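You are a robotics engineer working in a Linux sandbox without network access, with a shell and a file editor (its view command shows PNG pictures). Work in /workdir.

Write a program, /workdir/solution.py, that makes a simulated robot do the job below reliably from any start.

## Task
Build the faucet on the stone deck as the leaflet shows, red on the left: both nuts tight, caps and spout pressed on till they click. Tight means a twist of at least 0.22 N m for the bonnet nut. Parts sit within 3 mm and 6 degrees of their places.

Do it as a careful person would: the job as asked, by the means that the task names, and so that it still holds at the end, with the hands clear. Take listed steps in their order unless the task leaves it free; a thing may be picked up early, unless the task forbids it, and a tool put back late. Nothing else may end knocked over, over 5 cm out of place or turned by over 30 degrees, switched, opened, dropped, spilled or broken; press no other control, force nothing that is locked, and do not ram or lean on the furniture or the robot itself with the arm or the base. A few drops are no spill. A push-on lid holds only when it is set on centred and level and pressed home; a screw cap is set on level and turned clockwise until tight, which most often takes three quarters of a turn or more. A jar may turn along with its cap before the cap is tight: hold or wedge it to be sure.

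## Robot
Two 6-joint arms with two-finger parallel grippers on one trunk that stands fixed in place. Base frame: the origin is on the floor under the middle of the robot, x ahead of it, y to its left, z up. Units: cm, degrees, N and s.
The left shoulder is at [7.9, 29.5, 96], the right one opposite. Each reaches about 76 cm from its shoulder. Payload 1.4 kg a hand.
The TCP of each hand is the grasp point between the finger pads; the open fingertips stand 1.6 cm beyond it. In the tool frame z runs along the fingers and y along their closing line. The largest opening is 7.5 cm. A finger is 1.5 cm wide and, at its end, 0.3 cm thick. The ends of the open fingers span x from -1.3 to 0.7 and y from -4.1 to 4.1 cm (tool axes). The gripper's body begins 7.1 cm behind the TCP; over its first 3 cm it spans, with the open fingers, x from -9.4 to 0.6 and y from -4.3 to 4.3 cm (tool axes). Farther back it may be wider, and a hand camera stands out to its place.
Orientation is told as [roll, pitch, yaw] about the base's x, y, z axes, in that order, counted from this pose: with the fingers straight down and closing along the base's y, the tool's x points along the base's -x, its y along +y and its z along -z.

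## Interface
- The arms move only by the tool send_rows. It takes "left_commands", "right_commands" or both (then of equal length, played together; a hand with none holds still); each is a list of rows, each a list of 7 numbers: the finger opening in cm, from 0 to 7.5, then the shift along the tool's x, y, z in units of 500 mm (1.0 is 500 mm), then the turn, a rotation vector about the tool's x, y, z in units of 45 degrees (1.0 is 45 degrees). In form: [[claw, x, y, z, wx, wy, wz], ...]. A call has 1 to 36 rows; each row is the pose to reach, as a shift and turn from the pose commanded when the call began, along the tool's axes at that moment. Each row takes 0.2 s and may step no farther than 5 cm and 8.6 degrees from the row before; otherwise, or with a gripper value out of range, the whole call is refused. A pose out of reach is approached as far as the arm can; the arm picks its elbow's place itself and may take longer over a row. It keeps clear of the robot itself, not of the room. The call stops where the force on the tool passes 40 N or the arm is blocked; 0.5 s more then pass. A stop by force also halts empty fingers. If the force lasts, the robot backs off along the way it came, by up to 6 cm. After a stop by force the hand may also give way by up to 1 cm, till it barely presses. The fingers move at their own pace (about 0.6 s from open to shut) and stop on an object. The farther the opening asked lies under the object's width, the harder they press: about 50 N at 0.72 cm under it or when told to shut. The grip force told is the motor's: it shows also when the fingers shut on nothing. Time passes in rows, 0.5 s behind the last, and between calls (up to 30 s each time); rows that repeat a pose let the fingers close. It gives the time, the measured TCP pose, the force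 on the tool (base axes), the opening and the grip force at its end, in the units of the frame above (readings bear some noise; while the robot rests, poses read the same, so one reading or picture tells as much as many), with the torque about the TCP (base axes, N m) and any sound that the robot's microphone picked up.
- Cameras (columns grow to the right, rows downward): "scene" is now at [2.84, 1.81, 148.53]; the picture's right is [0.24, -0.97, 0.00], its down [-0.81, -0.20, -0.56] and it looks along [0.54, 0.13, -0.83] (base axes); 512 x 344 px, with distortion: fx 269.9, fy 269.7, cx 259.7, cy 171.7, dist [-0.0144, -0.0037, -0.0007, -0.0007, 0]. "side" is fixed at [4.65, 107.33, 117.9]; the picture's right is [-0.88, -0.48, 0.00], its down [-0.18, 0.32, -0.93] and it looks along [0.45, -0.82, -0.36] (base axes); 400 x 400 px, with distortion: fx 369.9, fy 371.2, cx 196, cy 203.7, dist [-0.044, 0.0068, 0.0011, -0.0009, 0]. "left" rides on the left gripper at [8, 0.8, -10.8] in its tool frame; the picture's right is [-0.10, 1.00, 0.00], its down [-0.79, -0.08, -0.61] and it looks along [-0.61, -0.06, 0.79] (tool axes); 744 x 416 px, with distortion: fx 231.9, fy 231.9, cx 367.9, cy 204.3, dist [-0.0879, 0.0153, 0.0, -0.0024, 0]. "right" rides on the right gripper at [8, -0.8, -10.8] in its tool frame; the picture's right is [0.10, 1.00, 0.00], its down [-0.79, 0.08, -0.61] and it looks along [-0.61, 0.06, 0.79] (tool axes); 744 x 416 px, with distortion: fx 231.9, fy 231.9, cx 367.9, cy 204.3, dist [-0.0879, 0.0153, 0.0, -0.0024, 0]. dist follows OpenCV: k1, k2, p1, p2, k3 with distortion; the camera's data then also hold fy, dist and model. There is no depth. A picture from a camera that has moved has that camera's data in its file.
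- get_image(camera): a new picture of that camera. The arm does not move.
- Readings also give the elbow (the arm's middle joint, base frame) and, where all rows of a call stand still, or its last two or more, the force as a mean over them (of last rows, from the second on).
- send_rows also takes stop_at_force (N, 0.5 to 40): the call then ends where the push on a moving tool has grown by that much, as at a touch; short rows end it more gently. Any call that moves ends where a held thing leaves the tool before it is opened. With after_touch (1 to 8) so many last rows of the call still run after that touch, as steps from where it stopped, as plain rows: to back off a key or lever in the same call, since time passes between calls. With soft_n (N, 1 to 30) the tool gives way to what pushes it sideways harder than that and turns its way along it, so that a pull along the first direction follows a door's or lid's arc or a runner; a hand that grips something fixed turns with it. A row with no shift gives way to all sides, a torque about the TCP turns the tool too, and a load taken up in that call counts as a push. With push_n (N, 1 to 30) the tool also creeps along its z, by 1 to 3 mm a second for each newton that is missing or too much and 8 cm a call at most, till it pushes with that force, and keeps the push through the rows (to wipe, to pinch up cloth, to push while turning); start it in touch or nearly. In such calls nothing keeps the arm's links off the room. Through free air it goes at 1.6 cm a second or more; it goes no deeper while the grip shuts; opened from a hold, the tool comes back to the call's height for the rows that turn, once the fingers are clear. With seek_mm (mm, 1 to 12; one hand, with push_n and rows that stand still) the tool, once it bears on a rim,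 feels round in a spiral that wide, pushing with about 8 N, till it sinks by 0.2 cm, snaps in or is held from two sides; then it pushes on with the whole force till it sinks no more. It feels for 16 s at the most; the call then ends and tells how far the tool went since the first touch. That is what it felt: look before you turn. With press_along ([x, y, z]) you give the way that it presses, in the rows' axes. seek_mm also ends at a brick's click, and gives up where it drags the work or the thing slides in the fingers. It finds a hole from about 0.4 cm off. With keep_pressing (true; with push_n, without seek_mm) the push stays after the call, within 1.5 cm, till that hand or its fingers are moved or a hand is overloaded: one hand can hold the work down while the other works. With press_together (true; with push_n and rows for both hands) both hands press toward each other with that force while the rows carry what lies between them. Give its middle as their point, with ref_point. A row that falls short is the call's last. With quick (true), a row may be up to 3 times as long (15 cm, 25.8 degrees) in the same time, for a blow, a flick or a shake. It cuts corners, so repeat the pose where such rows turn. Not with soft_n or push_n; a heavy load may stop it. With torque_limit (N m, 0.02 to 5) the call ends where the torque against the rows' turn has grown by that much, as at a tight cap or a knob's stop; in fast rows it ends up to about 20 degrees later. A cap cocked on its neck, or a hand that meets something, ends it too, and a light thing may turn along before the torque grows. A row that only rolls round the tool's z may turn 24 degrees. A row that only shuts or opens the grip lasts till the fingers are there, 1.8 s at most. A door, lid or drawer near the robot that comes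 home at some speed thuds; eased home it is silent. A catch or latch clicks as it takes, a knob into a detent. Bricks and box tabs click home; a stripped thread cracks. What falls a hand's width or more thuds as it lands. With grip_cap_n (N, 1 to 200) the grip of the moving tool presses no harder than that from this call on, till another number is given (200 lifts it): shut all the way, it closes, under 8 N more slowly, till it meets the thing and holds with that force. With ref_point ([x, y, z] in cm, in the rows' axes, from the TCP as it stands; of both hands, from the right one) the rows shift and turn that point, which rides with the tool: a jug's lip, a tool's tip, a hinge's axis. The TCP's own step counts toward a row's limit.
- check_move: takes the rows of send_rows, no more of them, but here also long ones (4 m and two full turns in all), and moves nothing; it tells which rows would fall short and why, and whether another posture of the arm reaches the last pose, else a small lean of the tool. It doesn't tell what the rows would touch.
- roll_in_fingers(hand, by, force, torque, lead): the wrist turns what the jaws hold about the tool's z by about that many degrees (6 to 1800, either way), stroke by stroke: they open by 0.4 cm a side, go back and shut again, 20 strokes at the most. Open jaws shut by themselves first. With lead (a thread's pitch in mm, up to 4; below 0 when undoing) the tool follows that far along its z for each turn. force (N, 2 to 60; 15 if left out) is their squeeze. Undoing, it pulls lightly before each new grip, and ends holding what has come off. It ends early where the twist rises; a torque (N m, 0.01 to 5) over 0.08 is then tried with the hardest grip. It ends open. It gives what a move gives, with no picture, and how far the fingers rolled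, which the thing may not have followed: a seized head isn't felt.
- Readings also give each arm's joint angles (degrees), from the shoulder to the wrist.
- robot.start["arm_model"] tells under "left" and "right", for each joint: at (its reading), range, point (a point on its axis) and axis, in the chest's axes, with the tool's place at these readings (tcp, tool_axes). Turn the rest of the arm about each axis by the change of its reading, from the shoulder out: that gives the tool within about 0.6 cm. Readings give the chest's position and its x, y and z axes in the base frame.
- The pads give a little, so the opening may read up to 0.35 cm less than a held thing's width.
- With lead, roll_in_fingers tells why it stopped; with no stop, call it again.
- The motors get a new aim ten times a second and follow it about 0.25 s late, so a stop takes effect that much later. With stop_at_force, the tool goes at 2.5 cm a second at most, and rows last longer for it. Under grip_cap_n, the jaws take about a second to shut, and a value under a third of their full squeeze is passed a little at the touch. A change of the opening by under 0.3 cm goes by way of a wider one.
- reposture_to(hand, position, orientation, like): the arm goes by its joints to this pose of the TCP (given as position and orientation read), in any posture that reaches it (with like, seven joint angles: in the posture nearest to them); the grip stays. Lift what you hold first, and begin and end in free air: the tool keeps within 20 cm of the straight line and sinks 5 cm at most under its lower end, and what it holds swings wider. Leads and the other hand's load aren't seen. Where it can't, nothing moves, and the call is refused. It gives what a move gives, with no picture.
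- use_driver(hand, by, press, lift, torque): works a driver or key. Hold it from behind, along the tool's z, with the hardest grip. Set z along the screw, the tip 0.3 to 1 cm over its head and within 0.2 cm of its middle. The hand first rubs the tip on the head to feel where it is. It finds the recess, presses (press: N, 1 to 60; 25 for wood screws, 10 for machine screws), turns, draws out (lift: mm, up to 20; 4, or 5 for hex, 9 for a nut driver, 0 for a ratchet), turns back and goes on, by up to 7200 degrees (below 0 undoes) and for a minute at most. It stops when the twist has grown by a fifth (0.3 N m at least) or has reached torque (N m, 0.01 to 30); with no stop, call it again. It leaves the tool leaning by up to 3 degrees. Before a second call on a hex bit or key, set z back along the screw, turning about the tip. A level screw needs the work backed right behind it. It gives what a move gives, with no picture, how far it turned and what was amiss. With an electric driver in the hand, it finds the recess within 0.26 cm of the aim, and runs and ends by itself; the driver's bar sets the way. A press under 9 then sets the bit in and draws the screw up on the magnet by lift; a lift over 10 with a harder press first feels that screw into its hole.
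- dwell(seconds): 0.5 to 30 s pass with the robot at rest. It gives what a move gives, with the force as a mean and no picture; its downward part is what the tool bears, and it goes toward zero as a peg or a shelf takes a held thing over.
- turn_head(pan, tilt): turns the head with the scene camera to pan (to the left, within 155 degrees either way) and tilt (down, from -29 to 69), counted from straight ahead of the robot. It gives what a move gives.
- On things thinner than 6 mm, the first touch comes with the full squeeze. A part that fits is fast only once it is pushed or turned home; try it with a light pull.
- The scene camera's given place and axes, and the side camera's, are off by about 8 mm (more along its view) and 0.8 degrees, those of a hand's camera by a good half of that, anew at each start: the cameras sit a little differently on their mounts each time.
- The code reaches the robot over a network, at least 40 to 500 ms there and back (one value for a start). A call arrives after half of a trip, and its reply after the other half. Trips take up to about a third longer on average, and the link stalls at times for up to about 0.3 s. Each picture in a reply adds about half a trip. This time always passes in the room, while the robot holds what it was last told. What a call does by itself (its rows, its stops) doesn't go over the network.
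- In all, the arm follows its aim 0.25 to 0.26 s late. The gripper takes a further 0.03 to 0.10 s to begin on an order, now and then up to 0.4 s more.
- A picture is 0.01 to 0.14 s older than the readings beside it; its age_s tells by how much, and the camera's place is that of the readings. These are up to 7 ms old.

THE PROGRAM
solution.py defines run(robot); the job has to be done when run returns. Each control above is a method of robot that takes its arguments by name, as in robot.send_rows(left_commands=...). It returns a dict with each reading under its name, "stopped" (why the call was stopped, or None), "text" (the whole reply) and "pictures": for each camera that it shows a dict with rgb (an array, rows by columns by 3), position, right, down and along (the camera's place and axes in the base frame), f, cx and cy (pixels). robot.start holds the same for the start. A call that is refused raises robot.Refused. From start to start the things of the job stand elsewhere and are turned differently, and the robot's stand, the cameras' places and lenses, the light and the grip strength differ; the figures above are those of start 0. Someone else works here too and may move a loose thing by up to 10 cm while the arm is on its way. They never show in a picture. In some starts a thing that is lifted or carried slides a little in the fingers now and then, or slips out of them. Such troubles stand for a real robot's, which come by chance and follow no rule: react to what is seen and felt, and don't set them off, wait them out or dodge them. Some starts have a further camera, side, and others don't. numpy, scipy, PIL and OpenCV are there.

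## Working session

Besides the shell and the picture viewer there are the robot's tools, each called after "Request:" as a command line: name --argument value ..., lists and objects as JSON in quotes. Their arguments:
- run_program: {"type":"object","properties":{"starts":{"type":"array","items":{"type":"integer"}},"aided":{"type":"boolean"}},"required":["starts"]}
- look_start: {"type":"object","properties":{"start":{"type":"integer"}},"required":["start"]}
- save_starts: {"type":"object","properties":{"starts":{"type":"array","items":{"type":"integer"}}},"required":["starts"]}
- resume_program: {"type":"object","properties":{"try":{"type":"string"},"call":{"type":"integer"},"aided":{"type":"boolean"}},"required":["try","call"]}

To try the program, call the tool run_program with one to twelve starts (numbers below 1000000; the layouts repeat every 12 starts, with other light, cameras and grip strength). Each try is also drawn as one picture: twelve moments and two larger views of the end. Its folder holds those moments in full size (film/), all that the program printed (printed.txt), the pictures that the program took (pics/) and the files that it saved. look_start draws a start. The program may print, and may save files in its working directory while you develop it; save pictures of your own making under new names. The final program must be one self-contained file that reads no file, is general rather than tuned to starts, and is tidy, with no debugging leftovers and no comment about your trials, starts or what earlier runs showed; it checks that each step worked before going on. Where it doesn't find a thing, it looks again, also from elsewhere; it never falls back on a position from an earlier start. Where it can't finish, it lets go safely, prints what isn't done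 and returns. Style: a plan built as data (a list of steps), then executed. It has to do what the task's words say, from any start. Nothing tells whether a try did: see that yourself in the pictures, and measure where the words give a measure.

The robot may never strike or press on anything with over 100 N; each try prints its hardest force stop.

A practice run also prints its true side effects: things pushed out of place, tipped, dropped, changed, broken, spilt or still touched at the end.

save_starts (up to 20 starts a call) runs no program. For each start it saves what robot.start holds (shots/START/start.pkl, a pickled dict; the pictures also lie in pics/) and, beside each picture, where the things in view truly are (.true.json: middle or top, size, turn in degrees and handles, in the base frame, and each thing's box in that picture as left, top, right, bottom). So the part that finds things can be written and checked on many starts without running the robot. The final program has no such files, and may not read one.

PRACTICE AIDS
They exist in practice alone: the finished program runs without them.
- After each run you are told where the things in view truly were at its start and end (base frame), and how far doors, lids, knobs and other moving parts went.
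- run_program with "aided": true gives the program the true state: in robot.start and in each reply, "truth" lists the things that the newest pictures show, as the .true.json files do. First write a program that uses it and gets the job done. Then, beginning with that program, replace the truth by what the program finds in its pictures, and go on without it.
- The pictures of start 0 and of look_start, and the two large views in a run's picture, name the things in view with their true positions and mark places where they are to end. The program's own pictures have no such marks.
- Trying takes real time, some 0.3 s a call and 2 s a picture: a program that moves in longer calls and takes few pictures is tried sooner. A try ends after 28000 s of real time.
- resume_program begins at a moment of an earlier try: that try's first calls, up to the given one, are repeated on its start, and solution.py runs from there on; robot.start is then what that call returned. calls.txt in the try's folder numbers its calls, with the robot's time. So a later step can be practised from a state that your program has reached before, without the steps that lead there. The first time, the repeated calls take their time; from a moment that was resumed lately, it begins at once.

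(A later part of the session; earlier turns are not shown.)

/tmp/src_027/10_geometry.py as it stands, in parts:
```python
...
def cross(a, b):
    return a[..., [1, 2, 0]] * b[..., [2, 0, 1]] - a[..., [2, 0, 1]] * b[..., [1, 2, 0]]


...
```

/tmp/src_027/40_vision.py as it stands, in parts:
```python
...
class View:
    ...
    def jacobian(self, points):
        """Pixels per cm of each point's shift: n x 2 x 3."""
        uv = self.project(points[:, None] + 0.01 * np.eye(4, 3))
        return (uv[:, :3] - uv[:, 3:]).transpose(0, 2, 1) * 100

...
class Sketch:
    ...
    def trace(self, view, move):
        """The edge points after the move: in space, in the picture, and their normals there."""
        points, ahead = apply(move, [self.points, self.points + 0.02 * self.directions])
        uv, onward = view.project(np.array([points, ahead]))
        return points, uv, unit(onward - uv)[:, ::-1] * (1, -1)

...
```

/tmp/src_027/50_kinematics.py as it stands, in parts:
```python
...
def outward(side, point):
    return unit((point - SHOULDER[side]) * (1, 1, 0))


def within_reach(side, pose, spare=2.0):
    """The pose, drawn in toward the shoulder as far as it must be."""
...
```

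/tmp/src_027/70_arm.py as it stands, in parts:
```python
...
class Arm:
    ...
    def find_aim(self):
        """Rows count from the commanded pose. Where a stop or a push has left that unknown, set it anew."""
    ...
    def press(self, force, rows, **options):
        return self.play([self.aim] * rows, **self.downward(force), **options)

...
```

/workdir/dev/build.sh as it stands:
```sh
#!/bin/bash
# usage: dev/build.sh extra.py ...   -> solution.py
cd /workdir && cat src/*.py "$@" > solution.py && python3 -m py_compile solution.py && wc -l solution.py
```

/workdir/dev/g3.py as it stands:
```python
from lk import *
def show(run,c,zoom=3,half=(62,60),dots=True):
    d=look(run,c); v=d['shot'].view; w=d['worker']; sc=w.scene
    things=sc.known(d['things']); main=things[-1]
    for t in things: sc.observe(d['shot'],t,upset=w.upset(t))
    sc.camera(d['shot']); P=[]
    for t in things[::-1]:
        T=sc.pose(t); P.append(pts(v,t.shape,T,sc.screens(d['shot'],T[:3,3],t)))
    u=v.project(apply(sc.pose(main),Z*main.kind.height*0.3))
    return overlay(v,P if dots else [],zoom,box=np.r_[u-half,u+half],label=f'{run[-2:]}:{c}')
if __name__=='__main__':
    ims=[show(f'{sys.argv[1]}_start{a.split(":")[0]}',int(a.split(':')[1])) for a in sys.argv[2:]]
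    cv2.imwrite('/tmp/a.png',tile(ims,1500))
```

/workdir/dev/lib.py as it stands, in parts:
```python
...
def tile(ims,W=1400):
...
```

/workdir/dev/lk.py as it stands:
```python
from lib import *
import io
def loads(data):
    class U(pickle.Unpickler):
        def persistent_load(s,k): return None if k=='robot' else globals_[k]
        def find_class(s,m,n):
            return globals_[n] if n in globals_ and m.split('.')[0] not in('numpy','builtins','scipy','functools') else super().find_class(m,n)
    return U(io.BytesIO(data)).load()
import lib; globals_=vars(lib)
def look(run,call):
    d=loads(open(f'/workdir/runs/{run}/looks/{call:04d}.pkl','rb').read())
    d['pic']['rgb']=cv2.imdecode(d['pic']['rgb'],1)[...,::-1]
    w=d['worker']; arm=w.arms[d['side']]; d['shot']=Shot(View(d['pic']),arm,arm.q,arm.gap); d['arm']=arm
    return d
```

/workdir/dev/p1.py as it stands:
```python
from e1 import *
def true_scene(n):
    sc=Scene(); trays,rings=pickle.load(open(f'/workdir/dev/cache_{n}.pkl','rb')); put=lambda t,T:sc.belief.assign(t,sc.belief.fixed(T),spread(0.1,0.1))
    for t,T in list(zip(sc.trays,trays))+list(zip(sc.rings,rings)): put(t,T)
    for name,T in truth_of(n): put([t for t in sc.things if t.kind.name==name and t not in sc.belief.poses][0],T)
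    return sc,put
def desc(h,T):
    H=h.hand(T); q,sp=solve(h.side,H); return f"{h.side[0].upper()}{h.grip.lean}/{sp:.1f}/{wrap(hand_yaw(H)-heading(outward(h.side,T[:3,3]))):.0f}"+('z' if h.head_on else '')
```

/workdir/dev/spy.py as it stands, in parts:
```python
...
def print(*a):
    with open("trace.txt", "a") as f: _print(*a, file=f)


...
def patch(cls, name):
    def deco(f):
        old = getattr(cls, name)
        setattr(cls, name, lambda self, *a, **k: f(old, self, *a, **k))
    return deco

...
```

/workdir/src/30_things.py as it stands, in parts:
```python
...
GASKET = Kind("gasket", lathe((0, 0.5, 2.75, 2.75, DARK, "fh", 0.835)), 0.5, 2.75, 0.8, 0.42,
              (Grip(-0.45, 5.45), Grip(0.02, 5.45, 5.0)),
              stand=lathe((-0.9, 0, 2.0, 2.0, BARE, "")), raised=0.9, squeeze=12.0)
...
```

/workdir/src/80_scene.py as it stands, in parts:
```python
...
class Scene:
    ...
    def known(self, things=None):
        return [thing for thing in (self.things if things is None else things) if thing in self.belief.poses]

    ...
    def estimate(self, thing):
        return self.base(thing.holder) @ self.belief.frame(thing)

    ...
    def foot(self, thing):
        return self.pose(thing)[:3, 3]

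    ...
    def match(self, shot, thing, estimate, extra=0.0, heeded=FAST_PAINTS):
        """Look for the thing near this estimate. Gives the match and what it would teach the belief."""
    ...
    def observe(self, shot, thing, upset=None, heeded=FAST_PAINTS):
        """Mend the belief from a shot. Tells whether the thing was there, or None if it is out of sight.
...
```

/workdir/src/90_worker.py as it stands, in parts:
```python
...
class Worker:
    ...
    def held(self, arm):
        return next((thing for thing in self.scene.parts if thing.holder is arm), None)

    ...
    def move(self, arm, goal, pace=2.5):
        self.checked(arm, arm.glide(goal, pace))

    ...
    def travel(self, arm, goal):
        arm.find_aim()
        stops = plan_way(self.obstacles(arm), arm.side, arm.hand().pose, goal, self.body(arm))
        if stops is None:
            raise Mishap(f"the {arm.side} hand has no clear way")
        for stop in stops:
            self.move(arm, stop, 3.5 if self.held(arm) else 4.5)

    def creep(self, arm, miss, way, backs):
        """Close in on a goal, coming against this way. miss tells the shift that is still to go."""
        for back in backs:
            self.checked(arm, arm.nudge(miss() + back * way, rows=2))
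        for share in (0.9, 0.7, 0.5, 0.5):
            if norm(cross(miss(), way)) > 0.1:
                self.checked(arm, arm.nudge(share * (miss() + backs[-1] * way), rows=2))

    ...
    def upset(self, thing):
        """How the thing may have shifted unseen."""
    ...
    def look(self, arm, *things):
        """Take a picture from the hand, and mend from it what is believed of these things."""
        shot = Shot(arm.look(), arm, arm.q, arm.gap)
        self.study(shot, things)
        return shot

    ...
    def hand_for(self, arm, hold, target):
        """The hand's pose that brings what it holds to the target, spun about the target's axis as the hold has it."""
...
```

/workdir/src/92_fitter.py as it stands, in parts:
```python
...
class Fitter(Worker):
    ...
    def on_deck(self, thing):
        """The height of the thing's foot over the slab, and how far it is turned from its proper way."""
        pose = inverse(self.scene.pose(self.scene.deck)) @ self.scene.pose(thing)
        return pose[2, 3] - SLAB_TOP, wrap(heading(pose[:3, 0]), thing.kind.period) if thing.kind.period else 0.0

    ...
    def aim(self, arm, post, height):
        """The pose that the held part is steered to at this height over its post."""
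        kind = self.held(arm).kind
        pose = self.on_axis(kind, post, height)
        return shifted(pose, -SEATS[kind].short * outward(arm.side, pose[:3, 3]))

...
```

```bash
cd /workdir && awk '/STEP [0-9]+ fit gasket/,0' runs/028_start51/trace.txt | cut -c1-210 | head -90
```

```text
STEP 40 fit gasket shank call 455 t 897.5 cpu 117
  approach gasket at [59.23 63.01 75.2 ] left lean 49 tip -0.45 off -2 spare 6.6
    look[459] t:T.82 eh:T.47/.82 g:T.86 err [0.06 0.23 0.13] tilt 0/0
    look[461] g:T.85 err [0.06 0.21 0.14] tilt 0/1
    crept in 4, miss [ 0.05 -0.06  0.19]
    shut gap 5.54 force 7.3
    look[468] g:T.88 err [-0.05  0.3   0.25] tilt 0/1 deckpos [ 4.8 37.2] foot -1.9
  insert left lean 49 tip -0.45 off 5 spare 21.6
    look[472] d:T.94 g:T.86 err [ 0.06 -0.01  0.01] tilt 0/1 deckpos [-1.2  0. ] foot 9.4
    look[474] d:T.86 g:T.87 err [ 0.07  0.04 -0.05] tilt 0/1 deckpos [-1.3 -0.1] foot 7.2
    crept in 3, miss [0.03 0.06 0.1 ]
    look[478] d:T.83 g:T.86 err [ 0.07  0.02 -0.02] tilt 1/2 deckpos [-1.1 -0.1] foot 6.0
    crept in 1, miss [-0.06 -0.02 -0.07]
    press[480] 4  F [-4.2  0.7  7.7] gap 5.51 foot [-0.73  0.07  4.97]
    [481] the left tool went since the first touch: [0.47, -0.03, -0.73] | stopped in row 5 (left hand): it sank and bears again, or is held from two sides; the commanded pose is now the measured one
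    press[481] 8 {'seek_mm': 4} F [-1.7 -0.3  3.8] gap 5.28 foot [-0.23  0.01  4.3 ]
fit gasket shank: the gasket does not go on
  insert left lean 49 tip -0.45 off 5 spare 21.6
    look[485] d:T.92 g:T.46/.58 err [0.04 0.02 0.34] tilt 32/15 deckpos [-1.8  0.1] foot 7.7
    look[487] d:T.83 g:T.65/.67 err [-0.    0.01  0.48] tilt 46/1 deckpos [-1.  0.] foot 4.7
    crept in 7, miss [-0.21 -0.01 -0.06]
    look[495] d:T.78 g:T.64/.64 err [-0.06  0.01  0.45] tilt 44/5 deckpos [-0.7  0. ] foot 3.5
    crept in 5, miss [-0.17  0.07 -0.11]
    press[501] 4  F [0.9 0.7 8. ] gap 5.28 foot [-0.87 -0.13  5.35]
    [502] the left tool went since the first touch: [0.19, 0.01, -1.28] | stopped in row 5 (left hand): it sank and bears again, or is held from two sides; the commanded pose is now the measured one
    press[502] 8 {'seek_mm': 4} F [-2.1  0.3  2.4] gap 5.28 foot [-0.6  -0.02  4.16]
fit gasket shank: the gasket does not go on
  insert left lean 49 tip -0.45 off 5 spare 21.6
    look[506] d:T.87 g:T.29/.42 err [-0.36  0.01  0.73] tilt 76/12 deckpos [-0.5  0. ] foot 7.0
    look[508] d:T.80 g:T.45/.52 err [0.13 0.07 1.09] tilt 86/9 deckpos [0. 0.] foot 3.6
fit gasket shank: the left hand fell short
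  insert left lean 49 tip -0.45 off 5 spare 21.6
    look[515] d:T.81 g:T.50/.55 err [ 0.31 -0.04  1.04] tilt 95/1 deckpos [-1.2  0.1] foot 5.3
    look[517] d:T.78 g:T.39/.47 err [-0.14  0.05 -0.04] tilt 128/18 deckpos [0.  0.1] foot 5.3
    crept in 7, miss [-0.04  0.1  -0.05]
    look[525] d:T.85 g:T.52/.79 err [-0.07 -0.05  0.  ] tilt 140/41 deckpos [-0.9  0.1] foot 4.3
    crept in 2, miss [ 0.1  -0.    0.02]
    press[528] 4  F [-2.5  0.9  5.9] gap 5.13 foot [-1.13 -0.06  5.22]
    [529] the left tool went since the first touch: [0.08, 0.07, -0.57] | stopped in row 5 (left hand): it sank and bears again, or is held from two sides; the commanded pose is now the measured one
    press[529] 8 {'seek_mm': 4} F [-0.4  0.6  3. ] gap 5.05 foot [-1.07  0.01  4.73]
fit gasket shank: the gasket does not go on
  insert left lean 49 tip -0.45 off 5 spare 21.6
    look[533] g:T.55/.72 err [-0.06  0.08  0.17] tilt 175/10 deckpos [-21.7   1.7] foot 8.8
fit gasket shank: the left arm would be stretched too far
  insert left lean 49 tip -0.45 off 5 spare 21.6
    look[536] g:T.78 err [0.06 0.05 0.1 ] tilt 174/1 deckpos [-27.8   2.4] foot 8.8
fit gasket shank: the left arm would be stretched too far
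  insert left lean 49 tip -0.45 off 5 spare 21.6
    look[540] g:T.78 err [ 0.07 -0.02  0.07] tilt 174/1 deckpos [-27.9   2.4] foot 8.6
fit gasket shank: the left arm would be stretched too far
  insert left lean 49 tip -0.45 off 5 spare 21.6
    look[544] g:T.76 err [ 0.02 -0.06  0.08] tilt 174/1 deckpos [-27.8   2.4] foot 8.7
fit gasket shank: the left arm would be stretched too far
FAILED 40
  set_down at [59.16 62.93 75.16] tilt 1 left lean 49 tip -0.45 off -2 spare 6.7
    look[548] g:T.79 err [-0.14  0.11  0.17] tilt 176/1 deckpos [-22.   20.1] foot -2.5
stand_clear: the left arm would be stretched too far
  set_down at [59.16 62.93 75.16] tilt 1 left lean 49 tip -0.45 off -2 spare 6.7
    look[551] g:T.78 err [0.02 0.08 0.11] tilt 175/1 deckpos [-22.4  19.9] foot -2.3
stand_clear: the left arm would be stretched too far
  set_down at [59.16 62.93 75.16] tilt 1 left lean 49 tip -0.45 off -2 spare 6.7
    look[554] g:T.79 err [-0.07  0.16  0.17] tilt 175/0 deckpos [-22.2  20. ] foot -2.5
stand_clear: the left arm would be stretched too far
  set_down at [59.16 62.93 75.16] tilt 1 left lean 49 tip -0.45 off -2 spare 6.7
    look[557] g:T.79 err [0.02 0.12 0.17] tilt 175/1 deckpos [-22.4  19.9] foot -2.5
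stand_clear: the left arm would be stretched too far
  set_down at [59.16 62.93 75.16] tilt 1 left lean 49 tip -0.45 off -2 spare 6.7
    look[560] g:T.79 err [-0.04  0.15  0.09] tilt 175/0 deckpos [-22.6  19.8] foot -2.4
stand_clear: the left arm would be stretched too far
  set_down at [59.16 62.93 75.16] tilt 1 left lean 49 tip -0.45 off -2 spare 6.7
    look[563] g:T.77 err [0.02 0.15 0.18] tilt 175/0 deckpos [-22.6  19.7] foot -2.5
stand_clear: the left arm would be stretched too far
  set_down at [59.16 62.93 75.16] tilt 1 left lean 49 tip -0.45 off -2 spare 6.7
    look[566] g:T.79 err [0.01 0.11 0.13] tilt 175/1 deckpos [-22.5  19.8] foot -2.5
stand_clear: the left arm would be stretched too far
  set_down at [59.16 62.93 75.16] tilt 1 left lean 49 tip -0.45 off -2 spare 6.7
    look[569] g:T.77 err [0.05 0.1  0.13] tilt 174/0 deckpos [-22.7  19.6] foot -2.5
stand_clear: the left arm would be stretched too far
  set_down at [59.16 62.93 75.16] tilt 1 left lean 49 tip -0.45 off -2 spare 6.7
    look[571] g:T.77 err [0.07 0.04 0.13] tilt 174/0 deckpos [-22.7  19.7] foot -2.5
stand_clear: the left arm would be stretched too far
  set_down at [59.16 62.93 75.16] tilt 1 left lean 49 tip -0.45 off -2 spare 6.7
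    look[574] g:T.81 err [-0.03  0.16  0.15] tilt 174/1 deckpos [-22.5  19.7] foot -2.7
stand_clear: the left arm would be stretched too far
  set_down at [59.16 62.93 75.16] tilt 1 left lean 49 tip -0.45 off -2 spare 6.7
    look[577] g:T.79 err [-0.02  0.13  0.15] tilt 174/0 deckpos [-22.5  19.8] foot -2.5
stand_clear: the left arm would be stretched too far
  set_down at [59.16 62.93 75.16] tilt 1 left lean 49 tip -0.45 off -2 spare 6.7
    look[580] g:T.70/.71 err [-0.    0.14  0.11] tilt 174/0 deckpos [-23.   19.5] foot -2.3
stand_clear: the left arm would be stretched too far
```

```bash
cd /workdir && for r in runs/0[012]*_start*; do [ -f $r/trace.txt ] && awk -v r=$r '/STEP [0-9]+ fit gasket/{on=1} /STEP [0-9]+ fit low/{on=0} on&&/approach/&&!a{a=$(NF-8)" "$(NF-6)" tip "$(NF-4)} on&&/shut gap/&&!g{g=$3"/"$5} on&&/look/{l=$0; if(p&&!q){q=1; sub(/.*tilt/,"tilt",l); print "        ->",l}} on&&/press\[/{if(!p){sub(/.*tilt/,"tilt",l); x=$0; sub(/.*F /,"F ",x); print substr(r,6),a,g,l,"|",x; p=1} else if(!q) {x=$0; sub(/.*press/,"",x); print "      ",x}}' $r/trace.txt; done | cut -c1-190 | awk '/->/{ if ($0 !~ /tilt 0.*foot -?0.0/) print; next} {print}'
```

```text
014_start0 left 49 tip -0.45 5.51/12.1 tilt 1/2 deckpos [-1.1  -0.12] foot 6.1 | F [-7.6  1.2  1.4] gap 5.51 foot [-0.88 -0.22  0.15]
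014_start2 left 41 tip -0.45 5.46/11.8 tilt 1/2 deckpos [-1.1  0. ] foot 6.3 | F [-6.7  2.5  7.3] gap 5.25 foot [-0.85 -0.11  0.36]
014_start6 left 36 tip -0.45 5.26/16.0 tilt 1/1 deckpos [-1.3  -0.05] foot 6.0 | F [-1.   0.8  4.8] gap 5.29 foot [-0.63  0.    0.46]
021_start1 left 49 tip -0.45 5.44/12.6 tilt 1/1 deckpos [-1.3   0.18] foot 6.1 | F [-3.8  1.3  4.9] gap 5.29 foot [-0.59 -0.15  0.61]
021_start11 left 49 tip -0.45 5.27/12.6 tilt 0/1 deckpos [-0.89 -0.15] foot 6.2 | F [-8.2  2.8  7.4] gap 5.27 foot [-0.94  0.07  5.37]
       [554] 8 {'seek_mm': 4} F [-7.3  2.8  3. ] gap 5.27 foot [-0.94 -0.06  0.34]
021_start14 left 41 tip -0.45 5.39/11.3 tilt 1/1 deckpos [-1.1 -0.1] foot 6.3 | F [-3.7  0.5  2.6] gap 5.39 foot [-0.81 -0.05  0.33]
021_start17 left 45 tip -0.45 5.45/14.8 tilt 1/1 deckpos [-0.81 -0.  ] foot 6.2 | F [-6.4 -1.8  4.6] gap 5.45 foot [-1.37 -0.18  0.52]
021_start24 left 49 tip -0.45 5.51/13.5 tilt 1/1 deckpos [-1.   -0.02] foot 6.2 | F [-5.9  2.9  3.6] gap 5.48 foot [-0.82 -0.16  0.41]
021_start3 left 49 tip -0.45 5.29/10.1 tilt 1/1 deckpos [-1.3  0. ] foot 6.2 | F [-3.8  1.3 -0.3] gap 5.29 foot [-0.52 -0.31  0.44]
021_start4 left 41 tip -0.45 5.27/10.6 tilt 1/1 deckpos [-1.01 -0.15] foot 6.1 | F [-0.5 -0.7  3.7] gap 5.27 foot [-0.78  0.15  0.42]
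021_start7 left 41 tip -0.45 5.28/12.7 tilt 1/1 deckpos [-1.1  -0.04] foot 6.2 | F [-3.   0.2  5.7] gap 5.28 foot [-0.74 -0.07  0.48]
021_start8 left 41 tip -0.45 5.28/7.7 tilt 0/1 deckpos [-0.88 -0.26] foot 6.1 | F [-5.4  2.5  7.1] gap 5.28 foot [-0.84  0.    5.28]
023_start3 left 49 tip -0.45 5.33/14.3 tilt 3/0 deckpos [-1.2 -0.1] foot 6.0 | F [-4.9  0.5  4.5] gap 5.28 foot [-0.7  -0.21  0.45]
023_start4 left 41 tip -0.45 5.39/13.6 tilt 1/1 deckpos [-1.21 -0.14] foot 6.2 | F [-6.2  2.6  3.3] gap 5.39 foot [-0.67 -0.16  0.46]
023_start5 left 45 tip -0.45 5.42/14.2 tilt 1/1 deckpos [-0.89 -0.05] foot 6.2 | F [-3.  -2.6  3.8] gap 5.42 foot [-1.41  0.08  0.25]
023_start6 left 36 tip -0.45 5.33/12.4 tilt 1/1 deckpos [-1.2  -0.04] foot 6.1 | F [-0.6  0.5  4.4] gap 5.33 foot [-0.68 -0.16  0.45]
024_start36 left 49 tip -0.45 5.51/12.8 tilt 0/1 deckpos [-1.2   0.08] foot 6.4 | F [-0.8  2.3  0.5] gap 5.51 foot [-0.6  -0.35  0.38]
024_start38 left 41 tip -0.45 5.4/10.8 tilt 0/1 deckpos [-0.9 -0.2] foot 6.1 | F [-3.3  1.4  7.6] gap 5.29 foot [-0.71  0.17  4.85]
        -> tilt 38/1 deckpos [-0.8  0. ] foot 2.9
024_start39 left 49 tip -0.45 5.46/15.1 tilt 1/1 deckpos [-1.1  0.1] foot 6.4 | F [-1.7  1.4  3.2] gap 5.39 foot [-0.68 -0.27  0.36]
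024_start40 left 45 tip -0.45 5.39/12.1 tilt 1/1 deckpos [-1.1   0.06] foot 6.2 | F [-3.4  0.3  3.4] gap 5.39 foot [-0.7  -0.2   0.19]
024_start41 left 45 tip -0.45 5.41/13.8 tilt 0/1 deckpos [-0.84 -0.14] foot 6.3 | F [ 0.4 -4.4  4.8] gap 5.36 foot [-1.3  -0.04  0.42]
026_start42 left 36 tip -0.45 5.38/10.9 tilt 0/1 deckpos [-1.   -0.13] foot 6.2 | F [-1.  -0.7  4.2] gap 5.3 foot [-0.81  0.07  0.44]
026_start43 left 41 tip -0.45 5.28/7.7 tilt 1/1 deckpos [-1.   -0.13] foot 6.1 | F [-2.5  1.4  4.4] gap 5.28 foot [-0.73  0.12  0.37]
026_start44 left 41 tip -0.45 5.3/9.0 tilt 0/1 deckpos [-1.09 -0.18] foot 6.1 | F [-1.4 -1.1  4. ] gap 5.3 foot [-0.68  0.26  0.31]
026_start45 left 49 tip -0.45 5.28/7.9 tilt 0/0 deckpos [-1.01 -0.11] foot 6.2 | F [-7.3  3.   6.3] gap 5.28 foot [-0.79  0.09  0.59]
026_start46 left 36 tip -0.45 5.4/11.7 tilt 0/1 deckpos [-1.11 -0.1 ] foot 6.2 | F [-1.7  0.5  4.3] gap 5.4 foot [-0.9  -0.04  0.57]
026_start47 left 49 tip -0.45 5.42/14.1 tilt 0/1 deckpos [-1.1   0.04] foot 6.2 | F [-3.1  1.6  7.7] gap 5.42 foot [-0.7  -0.1   0.44]
028_start48 left 49 tip -0.45 5.48/12.5 tilt 1/1 deckpos [-1.2  -0.12] foot 6.1 | F [-5.2  0.9  1.2] gap 5.48 foot [-0.76 -0.09  0.34]
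028_start49 left 49 tip -0.45 5.42/11.8 tilt 1/1 deckpos [-1.1  -0.02] foot 6.0 | F [-12.2   3.7   8. ] gap 5.27 foot [-0.56 -0.14  0.45]
028_start50 left 45 tip -0.45 5.45/11.9 tilt 0/1 deckpos [-1.3 -0.1] foot 6.2 | F [-1.1  0.   3.9] gap 5.45 foot [-0.64 -0.12  0.61]
028_start51 left 49 tip -0.45 5.54/7.3 tilt 1/2 deckpos [-1.1 -0.1] foot 6.0 | F [-4.2  0.7  7.7] gap 5.51 foot [-0.73  0.07  4.97]
       [481] 8 {'seek_mm': 4} F [-1.7 -0.3  3.8] gap 5.28 foot [-0.23  0.01  4.3 ]
        -> tilt 32/15 deckpos [-1.8  0.1] foot 7.7
028_start52 left 41 tip -0.45 5.48/14.1 tilt 0/1 deckpos [-1.   -0.05] foot 6.2 | F [-1.3  0.2  2.6] gap 5.48 foot [-0.8   0.01  0.46]
028_start53 left 45 tip -0.45 5.47/14.1 tilt 0/1 deckpos [-0.89 -0.05] foot 6.2 | F [-3.9 -1.8  2.9] gap 5.45 foot [-1.41 -0.1   0.37]
```

```bash
cd /workdir && awk '/STEP [0-9]+ fit tall base cold/,/STEP [0-9]+ press_home tall base cold/' runs/028_start49/trace.txt | grep -v "crept\|align" | cut -c1-170 | head -40; cat > dev/y4.py <<'E'
ONLY = lambda start, index, step: index == 0 or step[:2] == ("fit", GASKET)
object.__setattr__(GASKET, "squeeze", 200.0)
@patch(Fitter, "insert")
def _(old, self, arm, hold, post):
    scene, thing = self.scene, self.held(arm)
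    def hand(h): return self.hand_for(arm, hold, self.aim(arm, post, h))
    self.travel(arm, within_reach(arm.side, hand(9.3), 1.5)); self.look(arm, scene.deck, thing)
    out = outward(arm.side, scene.foot(thing)); side = cross(Z, out)
    for a, b in ((0, 0), (0.2, 0), (-0.2, 0), (0, 0.22), (0.32, 0), (-0.35, 0), (0.2, -0.25)):
        print("  TRIAL", a, b)
        miss = lambda: self.aim(arm, post, 5.8)[:3, 3] + a * out + b * side - scene.foot(thing)
        self.move(arm, hand(7.2), 1.0); self.look(arm, scene.deck, thing)
        self.creep(arm, miss, Z, (0.9, 0.6, 0.35)); self.look(arm, scene.deck, thing)
        self.creep(arm, miss, Z, (0.2,))
        arm.press(4, 10)
        if self.on_deck(thing)[0] > 4.5: arm.press(8, 5, seek_mm=4)
        arm.find_aim(); self.look(arm, scene.deck, thing)
    return old(self, arm, hold, post)
E
dev/build.sh dev/spy.py dev/y4.py
```

```text
STEP 28 fit tall base cold call 310 t 664.9 cpu 113
  approach tall base at [74.42 -7.86 73.88] right lean 60 tip 2.3 off 2 spare 1.4
    look[315] d:T.45/.45 t:T.56/.41 tb:T.43/.46 err [0.06 0.16 0.05] tilt 0/0
    look[317] tb:F.34/.35 err [0.06 0.16 0.05] tilt 0/0
fit tall base cold: the tall base is not where it was
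  searched[319] tall base: truth [([61.1, 24.7, 82.9], 0), ([74.4, -10.0, 76.3], 0)] (array([74.52, -7.87, 73.9 ]), '', 'err [0.15 0.   0.14] tilt 0/1')
  drag tall base at [74.52 -7.87 73.9 ] Hook(side='right', lean=55, roll=-90, aside=21, past=0.4) [-1.31  2.63  0.  ]
    look[328] t:T.02 eh:T.96 tb:T.86 err [ 0.13 -0.01  0.1 ] tilt 0/0
    look[330] tb:T.82 err [0.19 0.01 0.06] tilt 0/0
    press[336] 2  F [-0.4 -0.2  3.5] gap 0.0 foot 
  searched[339] tall base: truth [([61.1, 24.7, 82.9], 0), ([74.2, -7.6, 76.3], 0)] (array([74.07, -5.53, 73.88]), '', 'err [0.05 0.03 0.11] tilt 0/0')
  approach tall base at [74.07 -5.53 73.88] right lean 60 tip 2.3 off 2 spare 1.0
    look[347] d:T.45/.45 t:T.51/.48 tb:T.43/.44 err [0.07 0.18 0.04] tilt 0/0
    look[349] tb:F.34/.33 err [0.07 0.18 0.04] tilt 0/0
fit tall base cold: the tall base is not where it was
  searched[351] tall base: truth [([61.1, 24.7, 82.9], 0), ([74.2, -7.6, 76.3], 0)] (array([74.1 , -5.59, 73.85]), '', 'err [0.1  0.04 0.07] tilt 0/0')
  drag tall base at [74.1  -5.59 73.85] Hook(side='right', lean=55, roll=90, aside=-28, past=0.4) [-0.67 -2.68  0.  ]
    look[359] t:T.83 eh:T.94 tb:T.82 err [0.11 0.08 0.  ] tilt 0/0
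    look[361] tb:T.83 err [ 0.13  0.08 -0.01] tilt 0/0
    press[368] 2  F [-11.9  -4.7   5.3] gap 0.0 foot 
  searched[371] tall base: truth [([61.1, 24.7, 82.9], 0), ([74.3, -9.3, 76.3], 0)] (array([74.29, -7.37, 73.89]), '', 'err [ 0.14 -0.04  0.12] tilt 0/1')
  approach tall base at [74.29 -7.37 73.89] right lean 60 tip 2.3 off 6 spare 1.4
    look[378] d:T.45/.46 t:T.46/.48 tb:T.43/.44 err [0.12 0.13 0.05] tilt 0/0
    look[380] tb:T.35/.35 err [0.14 0.13 0.04] tilt 0/0
    shut gap 4.59 force 51.9
    look[387] tb:T.45/.46 err [0.17 0.04 0.26] tilt 1/0 deckpos [ 12.72 -23.78] foot -3.9
  insert right lean 60 tip 2.3 off -3 spare 8.1
    look[390] d:T.67/.67 bc:T.74 bn:T.91 tb:T.49/.49 err [-0.01  0.03  0.04] tilt 2/2 deckpos [ -1.52 -10.43] foot 10.7
    look[392] d:T.68/.68 bc:T.73 bn:T.88 tb:T.50/.50 err [-0.06  0.08 -0.01] tilt 2/2 deckpos [ -1.42 -10.43] foot 8.6
    look[396] d:T.64/.65 bc:T.73 bn:T.88 tb:T.51/.51 err [ 0.03  0.09 -0.01] tilt 2/2 deckpos [ -1.02 -10.12] foot 7.9
    press[403] 7  F [-8.2 -4.9 11.4] gap 4.59 foot [ -0.69 -10.05   1.11]
    look[408] d:T.74/.75 tb:T.44 err [-0.08  0.04  0.1 ] tilt 0/0 deckpos [ -0.92 -10.22] foot -0.0
STEP 29 press_home tall base cold call 408 t 872.3 cpu 156
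2578 solution.py
```

Request:
run_program --starts '[51,38]' --aided true

```text
start 51: the program ran to its end; ended at 248 s after 132 calls; force stops 0; side effects: none; picture: runs/029_start51/film.png
truly, at the start (base frame, cm): faucet deck middle [55.0, 26.0, 80.2], turned -90.0 degrees; red cartridge middle [66.1, 25.4, 77.9], turned 153.0 degrees; tall handle base middle [40.5, 29.5, 76.3], turned 157.0 degrees; cross handle middle [38.4, 59.4, 75.5], turned 149.0 degrees; blue cartridge middle [59.8, -23.1, 77.9], turned 97.0 degrees; tall handle base middle [37.3, 11.4, 76.3], turned 6.0 degrees; cross handle middle [40.8, -26.4, 75.1], turned 37.0 degrees; spout gasket middle [60.0, 63.5, 75.5], turned -90.0 degrees; low spout base middle [43.7, 72.9, 75.1], turned -53.0 degrees; lift rod middle [45.5, -12.5, 79.1], turned -90.0 degrees; bonnet nut middle [49.1, 55.9, 75.3], turned -131.0 degrees; red index cap middle [35.4, 68.4, 75.1], turned 150.0 degrees; bonnet nut middle [56.9, -4.1, 75.3], turned 95.0 degrees; blue index cap middle [46.7, -8.0, 75.1], turned 152.0 degrees; gooseneck spout middle [57.3, -12.0, 81.4], turned -90.0 degrees; white rod cap middle [35.1, -11.5, 75.5], turned -132.0 degrees
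truly, at the end (base frame, cm): faucet deck middle [55.0, 26.0, 80.2], turned -90.0 degrees; red cartridge middle [66.1, 25.4, 77.9], turned 153.0 degrees; tall handle base middle [40.5, 29.5, 76.3], turned 157.0 degrees; cross handle middle [38.5, 59.4, 75.5], turned 149.0 degrees; blue cartridge middle [59.8, -23.1, 77.9], turned 97.0 degrees; tall handle base middle [37.3, 11.4, 76.3], turned 6.0 degrees; cross handle middle [40.8, -26.4, 75.1], turned 37.0 degrees; spout gasket middle [54.1, 26.0, 80.9], turned -114.0 degrees; low spout base middle [43.7, 72.9, 75.1], turned -53.0 degrees; lift rod middle [45.5, -12.5, 79.1], turned -90.0 degrees; bonnet nut middle [49.2, 55.9, 75.3], turned -131.0 degrees; red index cap middle [35.5, 68.4, 75.1], turned 150.0 degrees; bonnet nut middle [56.9, -4.1, 75.3], turned 95.0 degrees; blue index cap middle [46.7, -8.0, 75.1], turned 152.0 degrees; gooseneck spout middle [57.3, -12.0, 81.4], turned -90.0 degrees; white rod cap middle [35.1, -11.5, 75.5], turned -132.0 degrees
END [] calls 132 t 247.7 cpu 87

start 38: the program ran to its end; ended at 216 s after 132 calls; force stops 0; side effects: none; picture: runs/029_start38/film.png
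truly, at the start (base frame, cm): faucet deck middle [55.0, 16.0, 80.2], turned -90.0 degrees; red cartridge middle [64.7, 32.2, 77.9], turned 164.0 degrees; tall handle base middle [41.6, 47.8, 76.7], turned 19.0 degrees; cross handle middle [41.5, 33.6, 75.1], turned -163.0 degrees; blue cartridge middle [44.5, 15.2, 77.9], turned -170.0 degrees; tall handle base middle [46.3, -10.0, 76.7], turned -90.0 degrees; cross handle middle [36.1, -8.5, 75.5], turned -56.0 degrees; spout gasket middle [59.2, 57.0, 75.5], turned -90.0 degrees; low spout base middle [47.2, 60.2, 75.4], turned 38.0 degrees; lift rod middle [45.5, -22.5, 79.1], turned -90.0 degrees; bonnet nut middle [54.1, 46.2, 75.3], turned 8.0 degrees; red index cap middle [40.8, 59.1, 75.1], turned 105.0 degrees; bonnet nut middle [46.4, -16.6, 75.3], turned -34.0 degrees; blue index cap middle [31.3, -18.3, 74.8], turned 2.0 degrees; gooseneck spout middle [57.3, -22.0, 81.4], turned -90.0 degrees; white rod cap middle [35.2, -23.7, 75.5], turned -110.0 degrees
truly, at the end (base frame, cm): faucet deck middle [55.0, 16.0, 80.2], turned -90.0 degrees; red cartridge middle [64.7, 32.2, 77.9], turned 164.0 degrees; tall handle base middle [41.6, 47.8, 76.7], turned 19.0 degrees; cross handle middle [41.5, 33.6, 75.1], turned -163.0 degrees; blue cartridge middle [44.5, 15.2, 77.9], turned -170.0 degrees; tall handle base middle [46.3, -10.0, 76.7], turned -90.0 degrees; cross handle middle [36.1, -8.5, 75.5], turned -56.0 degrees; spout gasket middle [54.0, 16.0, 80.9], turned -129.0 degrees; low spout base middle [47.2, 60.2, 75.4], turned 38.0 degrees; lift rod middle [45.5, -22.5, 79.1], turned -90.0 degrees; bonnet nut middle [54.1, 46.2, 75.3], turned 8.0 degrees; red index cap middle [40.8, 59.1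, 75.1], turned 105.0 degrees; bonnet nut middle [46.4, -16.6, 75.3], turned -34.0 degrees; blue index cap middle [31.3, -18.3, 74.8], turned 2.0 degrees; gooseneck spout middle [57.3, -22.0, 81.4], turned -90.0 degrees; white rod cap middle [35.2, -23.7, 75.5], turned -110.0 degrees
END [] calls 132 t 215.7 cpu 92
```

```bash
cd /workdir && for n in 51 38; do awk '/STEP [0-9]+ fit gasket/,0' runs/029_start$n/trace.txt | grep -v crept | awk '/TRIAL/{k=0} /look/{k++; if(k==1)next} {print}' | cut -c1-140; done
```

```text
STEP 40 fit gasket shank call 17 t 36.6 cpu 78
  approach gasket at [59.17 62.98 75.26] left lean 49 tip -0.45 off -14 spare 6.1
    look[21] g:T.85 err [ 0.03 -0.12 -0.12] tilt 0/1
    shut gap 5.19 force 58.6
    look[28] g:T.93 err [-0.07  0.04 -0.  ] tilt 0/1 deckpos [ 5.2 37.5] foot -2.0
    look[31] d:T.84 g:T.88 err [-0.03  0.06  0.02] tilt 0/1 deckpos [-1.3  0. ] foot 9.1
  TRIAL 0 0
    look[37] d:T.84 g:T.91 err [-0.01  0.1   0.07] tilt 0/1 deckpos [-1.  -0.2] foot 6.2
    press[40] 4  F [-1.6  0.4  3.3] gap 5.19 foot [-0.96 -0.1   2.79]
    look[42] d:T.81 g:T.87 err [ 0.    0.02 -0.01] tilt 0/1 deckpos [-0.9  0. ] foot 2.8
  TRIAL 0.2 0
    look[49] d:T.84 g:T.90 err [-0.02  0.03 -0.01] tilt 0/1 deckpos [-0.7 -0.1] foot 6.3
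    press[51] 4  F [-7.2  0.6  1.7] gap 5.19 foot [-0.71 -0.06  5.61]
    [52] the left tool went since the first touch: [-0.2, 0.0, -5.4] | stopped in row 5 (left hand): it sank and bears again, or is held fro
    press[52] 8 {'seek_mm': 4} F [-8.3  1.6  2.8] gap 5.19 foot [-0.93 -0.17  0.21]
    look[54] d:T.78 g:T.76 err [0.02 0.03 0.01] tilt 0/0 deckpos [-0.9 -0.1] foot 0.2
  TRIAL -0.2 0
    look[60] d:T.84 g:T.92 err [ 0.03 -0.   -0.02] tilt 0/1 deckpos [-1.2  0. ] foot 6.4
    press[63] 4  F [-1.   0.7  2.7] gap 5.19 foot [-1.04 -0.09  3.23]
    look[65] d:T.79 g:T.90 err [ 0.08 -0.03 -0.02] tilt 0/1 deckpos [-1.1  0. ] foot 3.2
  TRIAL 0 0.22
    look[72] d:T.82 g:T.91 err [ 0.07 -0.01 -0.01] tilt 0/1 deckpos [-1.   0.2] foot 6.2
    press[75] 4  F [-0.7 -0.4  4.1] gap 5.19 foot [-0.85 -0.01  3.61]
    look[77] d:T.80 g:T.92 err [ 0.04  0.04 -0.03] tilt 0/1 deckpos [-0.9  0. ] foot 3.5
  TRIAL 0.32 0
    look[84] d:T.84 g:T.90 err [ 0.1   0.02 -0.02] tilt 0/1 deckpos [-0.7 -0.1] foot 6.2
    press[87] 4  F [-9.   1.   5.3] gap 5.19 foot [-0.58 -0.03  5.62]
    [88] the left tool went since the first touch: [-0.28, -0.02, -5.49] | stopped in row 5 (left hand): it sank and bears again, or is held
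    press[88] 8 {'seek_mm': 4} F [-6.3  1.2  1.7] gap 5.19 foot [-0.83 -0.17  0.24]
    look[90] d:T.77 g:T.79 err [0.06 0.02 0.  ] tilt 1/0 deckpos [-0.9 -0.1] foot 0.2
  TRIAL -0.35 0
    look[100] d:T.85 g:T.93 err [ 0.1  -0.01 -0.02] tilt 0/1 deckpos [-1.5  0. ] foot 6.1
    press[102] 4  F [-0.1 -0.1  3.4] gap 5.19 foot [-1.02 -0.17  3.66]
    look[104] d:T.81 g:T.91 err [ 0.12  0.02 -0.05] tilt 1/0 deckpos [-1.1 -0.1] foot 3.7
  TRIAL 0.2 -0.25
    look[110] d:T.83 g:T.92 err [ 0.06 -0.03 -0.03] tilt 0/1 deckpos [-0.9 -0.1] foot 6.2
    press[112] 4  F [-3.   1.7  4.4] gap 5.19 foot [-0.61 -0.29  5.7 ]
    [113] the left tool went since the first touch: [-0.24, 0.12, -5.45] | stopped in row 5 (left hand): it sank and bears again, or is held
    press[113] 8 {'seek_mm': 4} F [-8.3  1.4  3.4] gap 5.19 foot [-0.8  -0.16  0.26]
    look[115] d:T.77 g:T.77 err [ 0.09  0.02 -0.06] tilt 1/1 deckpos [-0.9 -0.1] foot 0.2
  insert left lean 49 tip -0.45 off -3 spare 21.9
    look[117] d:T.85 g:T.93 err [0.12 0.01 0.01] tilt 1/0 deckpos [-1.  -0.1] foot 9.2
    look[119] d:T.85 g:T.94 err [ 0.14  0.06 -0.04] tilt 0/1 deckpos [-1.4 -0.1] foot 7.2
    look[123] d:T.85 g:T.93 err [ 0.12 -0.01 -0.06] tilt 0/1 deckpos [-1.1  0. ] foot 6.2
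    press[125] 4  F [-1.1  1.3  3.9] gap 5.19 foot [-0.77 -0.14  0.26]
    look[130] d:T.79 g:T.90 err [-0.09  0.02 -0.02] tilt 0/1 deckpos [-0.9  0. ] foot -0.0
CLICKED []
END [] calls 132 t 247.7 cpu 87
STEP 40 fit gasket shank call 17 t 36.3 cpu 82
  approach gasket at [58.32 56.9  75.22] left lean 41 tip -0.45 off -3 spare 7.3
    look[21] g:T.81 err [ 0.09 -0.03 -0.18] tilt 0/1
    shut gap 5.37 force 50.8
    look[28] g:T.79 err [ 0.15  0.09 -0.01] tilt 0/1 deckpos [ 4.2 41. ] foot -1.9
    look[31] d:T.83 g:T.79 err [0.04 0.1  0.02] tilt 1/0 deckpos [-1.1 -0.1] foot 9.3
  TRIAL 0 0
    look[37] d:T.83 g:T.82 err [ 0.08  0.03 -0.08] tilt 1/0 deckpos [-1.  -0.1] foot 6.2
    press[39] 4  F [-0.7 -0.1  3.6] gap 5.37 foot [-0.95 -0.01  3.2 ]
    look[41] d:T.82 g:T.77 err [ 0.07 -0.03 -0.04] tilt 1/1 deckpos [-1.  0.] foot 3.2
  TRIAL 0.2 0
    look[47] d:T.83 g:T.81 err [ 0.18  0.06 -0.06] tilt 1/1 deckpos [-1.  -0.1] foot 6.1
    press[49] 4  F [1.2 0.5 3.8] gap 5.37 foot [-0.77 -0.07  3.04]
    look[51] d:T.80 g:T.77 err [ 0.13  0.01 -0.01] tilt 1/1 deckpos [-0.9 -0.1] foot 3.0
  TRIAL -0.2 0
    look[57] d:T.82 g:T.82 err [ 0.22 -0.04 -0.11] tilt 1/1 deckpos [-1.4  0.1] foot 6.5
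    press[60] 4  F [ 0.4 -0.4  3.3] gap 5.37 foot [-0.93 -0.04  3.51]
    look[62] d:T.82 g:T.78 err [ 0.21 -0.04 -0.02] tilt 1/0 deckpos [-1.1  0. ] foot 3.5
  TRIAL 0 0.22
    look[72] d:T.83 g:T.81 err [ 0.24  0.02 -0.07] tilt 1/1 deckpos [-1.1  0.2] foot 6.2
    press[75] 4  F [0.  0.9 2.7] gap 5.37 foot [-0.79  0.06  3.56]
    look[77] d:T.83 g:T.76 err [ 0.22 -0.06 -0.06] tilt 1/1 deckpos [-1.   0.1] foot 3.6
  TRIAL 0.32 0
    look[86] d:T.83 g:T.82 err [ 0.22 -0.03 -0.11] tilt 0/1 deckpos [-0.8 -0.1] foot 6.3
    press[88] 4  F [2.1 0.2 1.5] gap 5.37 foot [-0.8  -0.11  2.8 ]
    look[90] d:T.80 g:T.76 err [ 0.23  0.   -0.01] tilt 0/1 deckpos [-1.  -0.1] foot 2.8
  TRIAL -0.35 0
    look[96] d:T.82 g:T.80 err [ 0.19 -0.02 -0.13] tilt 1/1 deckpos [-1.5  0.1] foot 6.6
    press[98] 4  F [ 0.9 -0.3  3.4] gap 5.37 foot [-0.87 -0.08  4.2 ]
    look[100] d:T.82 g:T.77 err [ 0.25 -0.07 -0.02] tilt 2/1 deckpos [-1.1  0. ] foot 4.2
  TRIAL 0.2 -0.25
    look[110] d:T.83 g:T.81 err [ 0.23 -0.02 -0.12] tilt 0/1 deckpos [-1.1 -0.3] foot 6.2
    press[112] 4  F [-2.6  1.1  5.4] gap 5.37 foot [-0.73 -0.15  5.36]
    [113] the left tool went since the first touch: [0.01, 0.03, -5.04] | stopped in row 5 (left hand): it sank and bears again, or is held 
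    press[113] 8 {'seek_mm': 4} F [-2.9  1.8  4.7] gap 5.37 foot [-0.73 -0.23  0.34]
    look[115] d:T.73/.73 g:T.65/.66 err [ 0.19 -0.05 -0.04] tilt 1/0 deckpos [-0.9 -0.1] foot 0.4
  insert left lean 41 tip -0.45 off 1 spare 16.6
    look[117] d:T.82 g:T.81 err [ 0.23  0.01 -0.01] tilt 1/0 deckpos [-1.1 -0.1] foot 8.9
    look[119] d:T.82 g:T.82 err [ 0.27  0.   -0.04] tilt 0/0 deckpos [-1.4  0. ] foot 7.5
    look[123] d:T.82 g:T.84 err [ 0.25 -0.02 -0.04] tilt 0/0 deckpos [-1.2  0. ] foot 6.3
    press[125] 4  F [-2.8  1.3  1.6] gap 5.37 foot [-0.65 -0.17  0.41]
    look[130] d:T.78 g:T.87 err [ 0.   -0.   -0.03] tilt 0/1 deckpos [-1.  0.] foot -0.0
CLICKED []
END [] calls 132 t 215.7 cpu 92
```

```bash
cd /workdir/dev && cat > z4.py <<'E'
from lk import *
import re
for run in ['028_start49','028_start48','028_start50']:
    txt=open(f'/workdir/runs/{run}/trace.txt').read()
    out=[]
    for m in re.finditer(r'approach (.*?) at.*\n.*look\[(\d+)\].*\n.*look\[(\d+)\]',txt):
        r=[]
        for c in m.groups()[1:]:
            d=look(run,int(c)); sc=d['worker'].scene; t=d['things'][-1]
            if t.fitted: break
            for o in sc.known(d['things'][:-1]): sc.observe(d['shot'],o,d['worker'].upset(o))
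            mt,l=sc.match(d['shot'],t,sc.estimate(t)); v=d['shot'].view; J=v.jacobian(sc.foot(t)[None])[0]
            r.append(f"{np.sqrt(np.trace(l[1][:3,:3])):.2f}/{np.sqrt(np.linalg.det(J@l[1][:3,:3]@J.T))**.5:.1f}px s{mt.score/t.kind.faint:.1f}")
        if r: out.append(m.group(1)[:8]+' '+' '.join(r))
    print(run,' | '.join(out))
E
python3 z4.py; grep -n "squeeze\|grip_cap" ../src/*.py m1.py
```

```text
028_start49 red cart 0.28/1.0px s2.0 0.28/1.8px s1.8 | blue car 0.25/1.2px s2.0 0.27/2.0px s1.8 | bonnet n 0.26/1.1px s2.3 0.25/1.4px s2.2 | bonnet n 0.25/1.4px s2.2 0.24/1.5px s2.0 | tall bas 0.25/1.0px s2.5 0.26/1.6px s2.5 | tall bas 0.29/1.4px s1.3 0.30/2.3px s1.0 | tall bas 0.29/1.4px s1.3 0.31/2.3px s1.0 | tall bas 0.29/1.4px s1.3 0.29/2.1px s1.0 | cross ha 0.24/1.0px s3.2 0.24/1.4px s3.1 | cross ha 0.24/1.1px s3.1 0.25/1.4px s3.1 | red inde 0.29/1.3px s1.8 0.26/1.3px s2.0 | blue ind 0.23/1.1px s2.1 0.23/1.4px s2.1 | gasket 0.25/1.1px s2.1 0.25/1.4px s2.0 | low base 0.25/1.4px s2.8 0.24/1.5px s2.6 | lift rod 0.85/3.4px s2.0 0.75/3.1px s2.1 | white ro 0.30/1.5px s1.8 0.27/1.3px s1.7 | white ro 0.89/6.8px s1.7 0.29/1.5px s1.7 | spout 0.83/9.1px s2.0 0.78/4.9px s1.6
028_start48 red cart 0.27/1.1px s1.8 0.28/1.8px s1.6 | blue car 0.26/1.2px s2.2 0.27/2.0px s1.9 | bonnet n 0.27/1.2px s2.2 0.25/1.5px s2.2 | bonnet n 0.23/1.0px s2.3 0.23/1.5px s2.2 | tall bas 0.25/1.0px s2.5 0.25/1.6px s2.4 | tall bas 0.26/1.1px s2.5 0.24/1.5px s2.4 | cross ha 0.24/1.0px s3.1 0.23/1.3px s3.2 | cross ha 0.25/1.1px s3.0 0.24/1.3px s3.2 | red inde 0.31/1.6px s1.9 0.26/1.4px s1.8 | blue ind 0.30/1.8px s1.7 0.26/1.6px s1.6 | gasket 0.28/1.6px s2.0 0.24/1.5px s1.9 | low base 0.23/1.1px s2.8 0.23/1.5px s2.7 | lift rod 0.89/1.9px s2.3 0.75/2.5px s2.3 | white ro 0.31/2.2px s1.6 0.26/1.7px s1.8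 | spout 0.83/7.0px s2.3 0.76/5.0px s1.4
028_start50 red cart 0.29/1.2px s1.7 0.29/1.6px s1.7 | blue car 0.26/0.9px s1.9 0.28/1.8px s1.7 | bonnet n 0.26/1.0px s2.2 0.27/1.6px s2.1 | bonnet n 0.23/1.2px s2.2 0.24/1.6px s2.1 | tall bas 0.27/1.1px s2.6 0.26/1.5px s2.5 | tall bas 0.28/1.0px s2.6 0.27/1.5px s2.5 | tall bas 0.23/1.0px s2.7 0.25/1.7px s1.3 | cross ha 0.24/0.9px s3.0 0.25/1.3px s3.0 | cross ha 0.27/1.0px s3.0 0.26/1.3px s3.0 | cross ha 0.23/1.0px s3.2 0.23/1.4px s3.1 | red inde 0.26/0.9px s1.9 0.25/1.3px s1.7 | blue ind 0.30/1.6px s1.6 0.27/1.8px s1.6 | gasket 0.26/1.1px s2.1 0.25/1.4px s1.8 | low base 0.25/1.0px s2.7 0.24/1.3px s2.7 | lift rod 0.84/3.4px s2.1 0.74/3.1px s2.2 | white ro 0.29/1.7px s1.3 0.27/1.7px s1.4 | spout 0.76/20.7px s1.8 0.69/6.6px s1.5
../src/30_things.py:108:    squeeze: float = 200.0  # the hardest grip that it takes, in N
../src/30_things.py:147:              stand=lathe((-0.9, 0, 2.0, 2.0, BARE, "")), raised=0.9, squeeze=12.0)
../src/90_worker.py:187:        arm.grip(0.0, grip_cap_n=thing.kind.squeeze)
```

```bash
cd /workdir/dev && cat > z5.py <<'E'
from g3 import *
ims=[show(f'{a.split(":")[0]}_start{a.split(":")[1]}',int(a.split(':')[2]),zoom=3,half=(75,70)) for a in sys.argv[1:]]
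cv2.imwrite('/tmp/a.png',tile(ims,1400))
E
python3 z5.py 028:49:315 028:49:317 028:49:390
```

```text
(no output)
```

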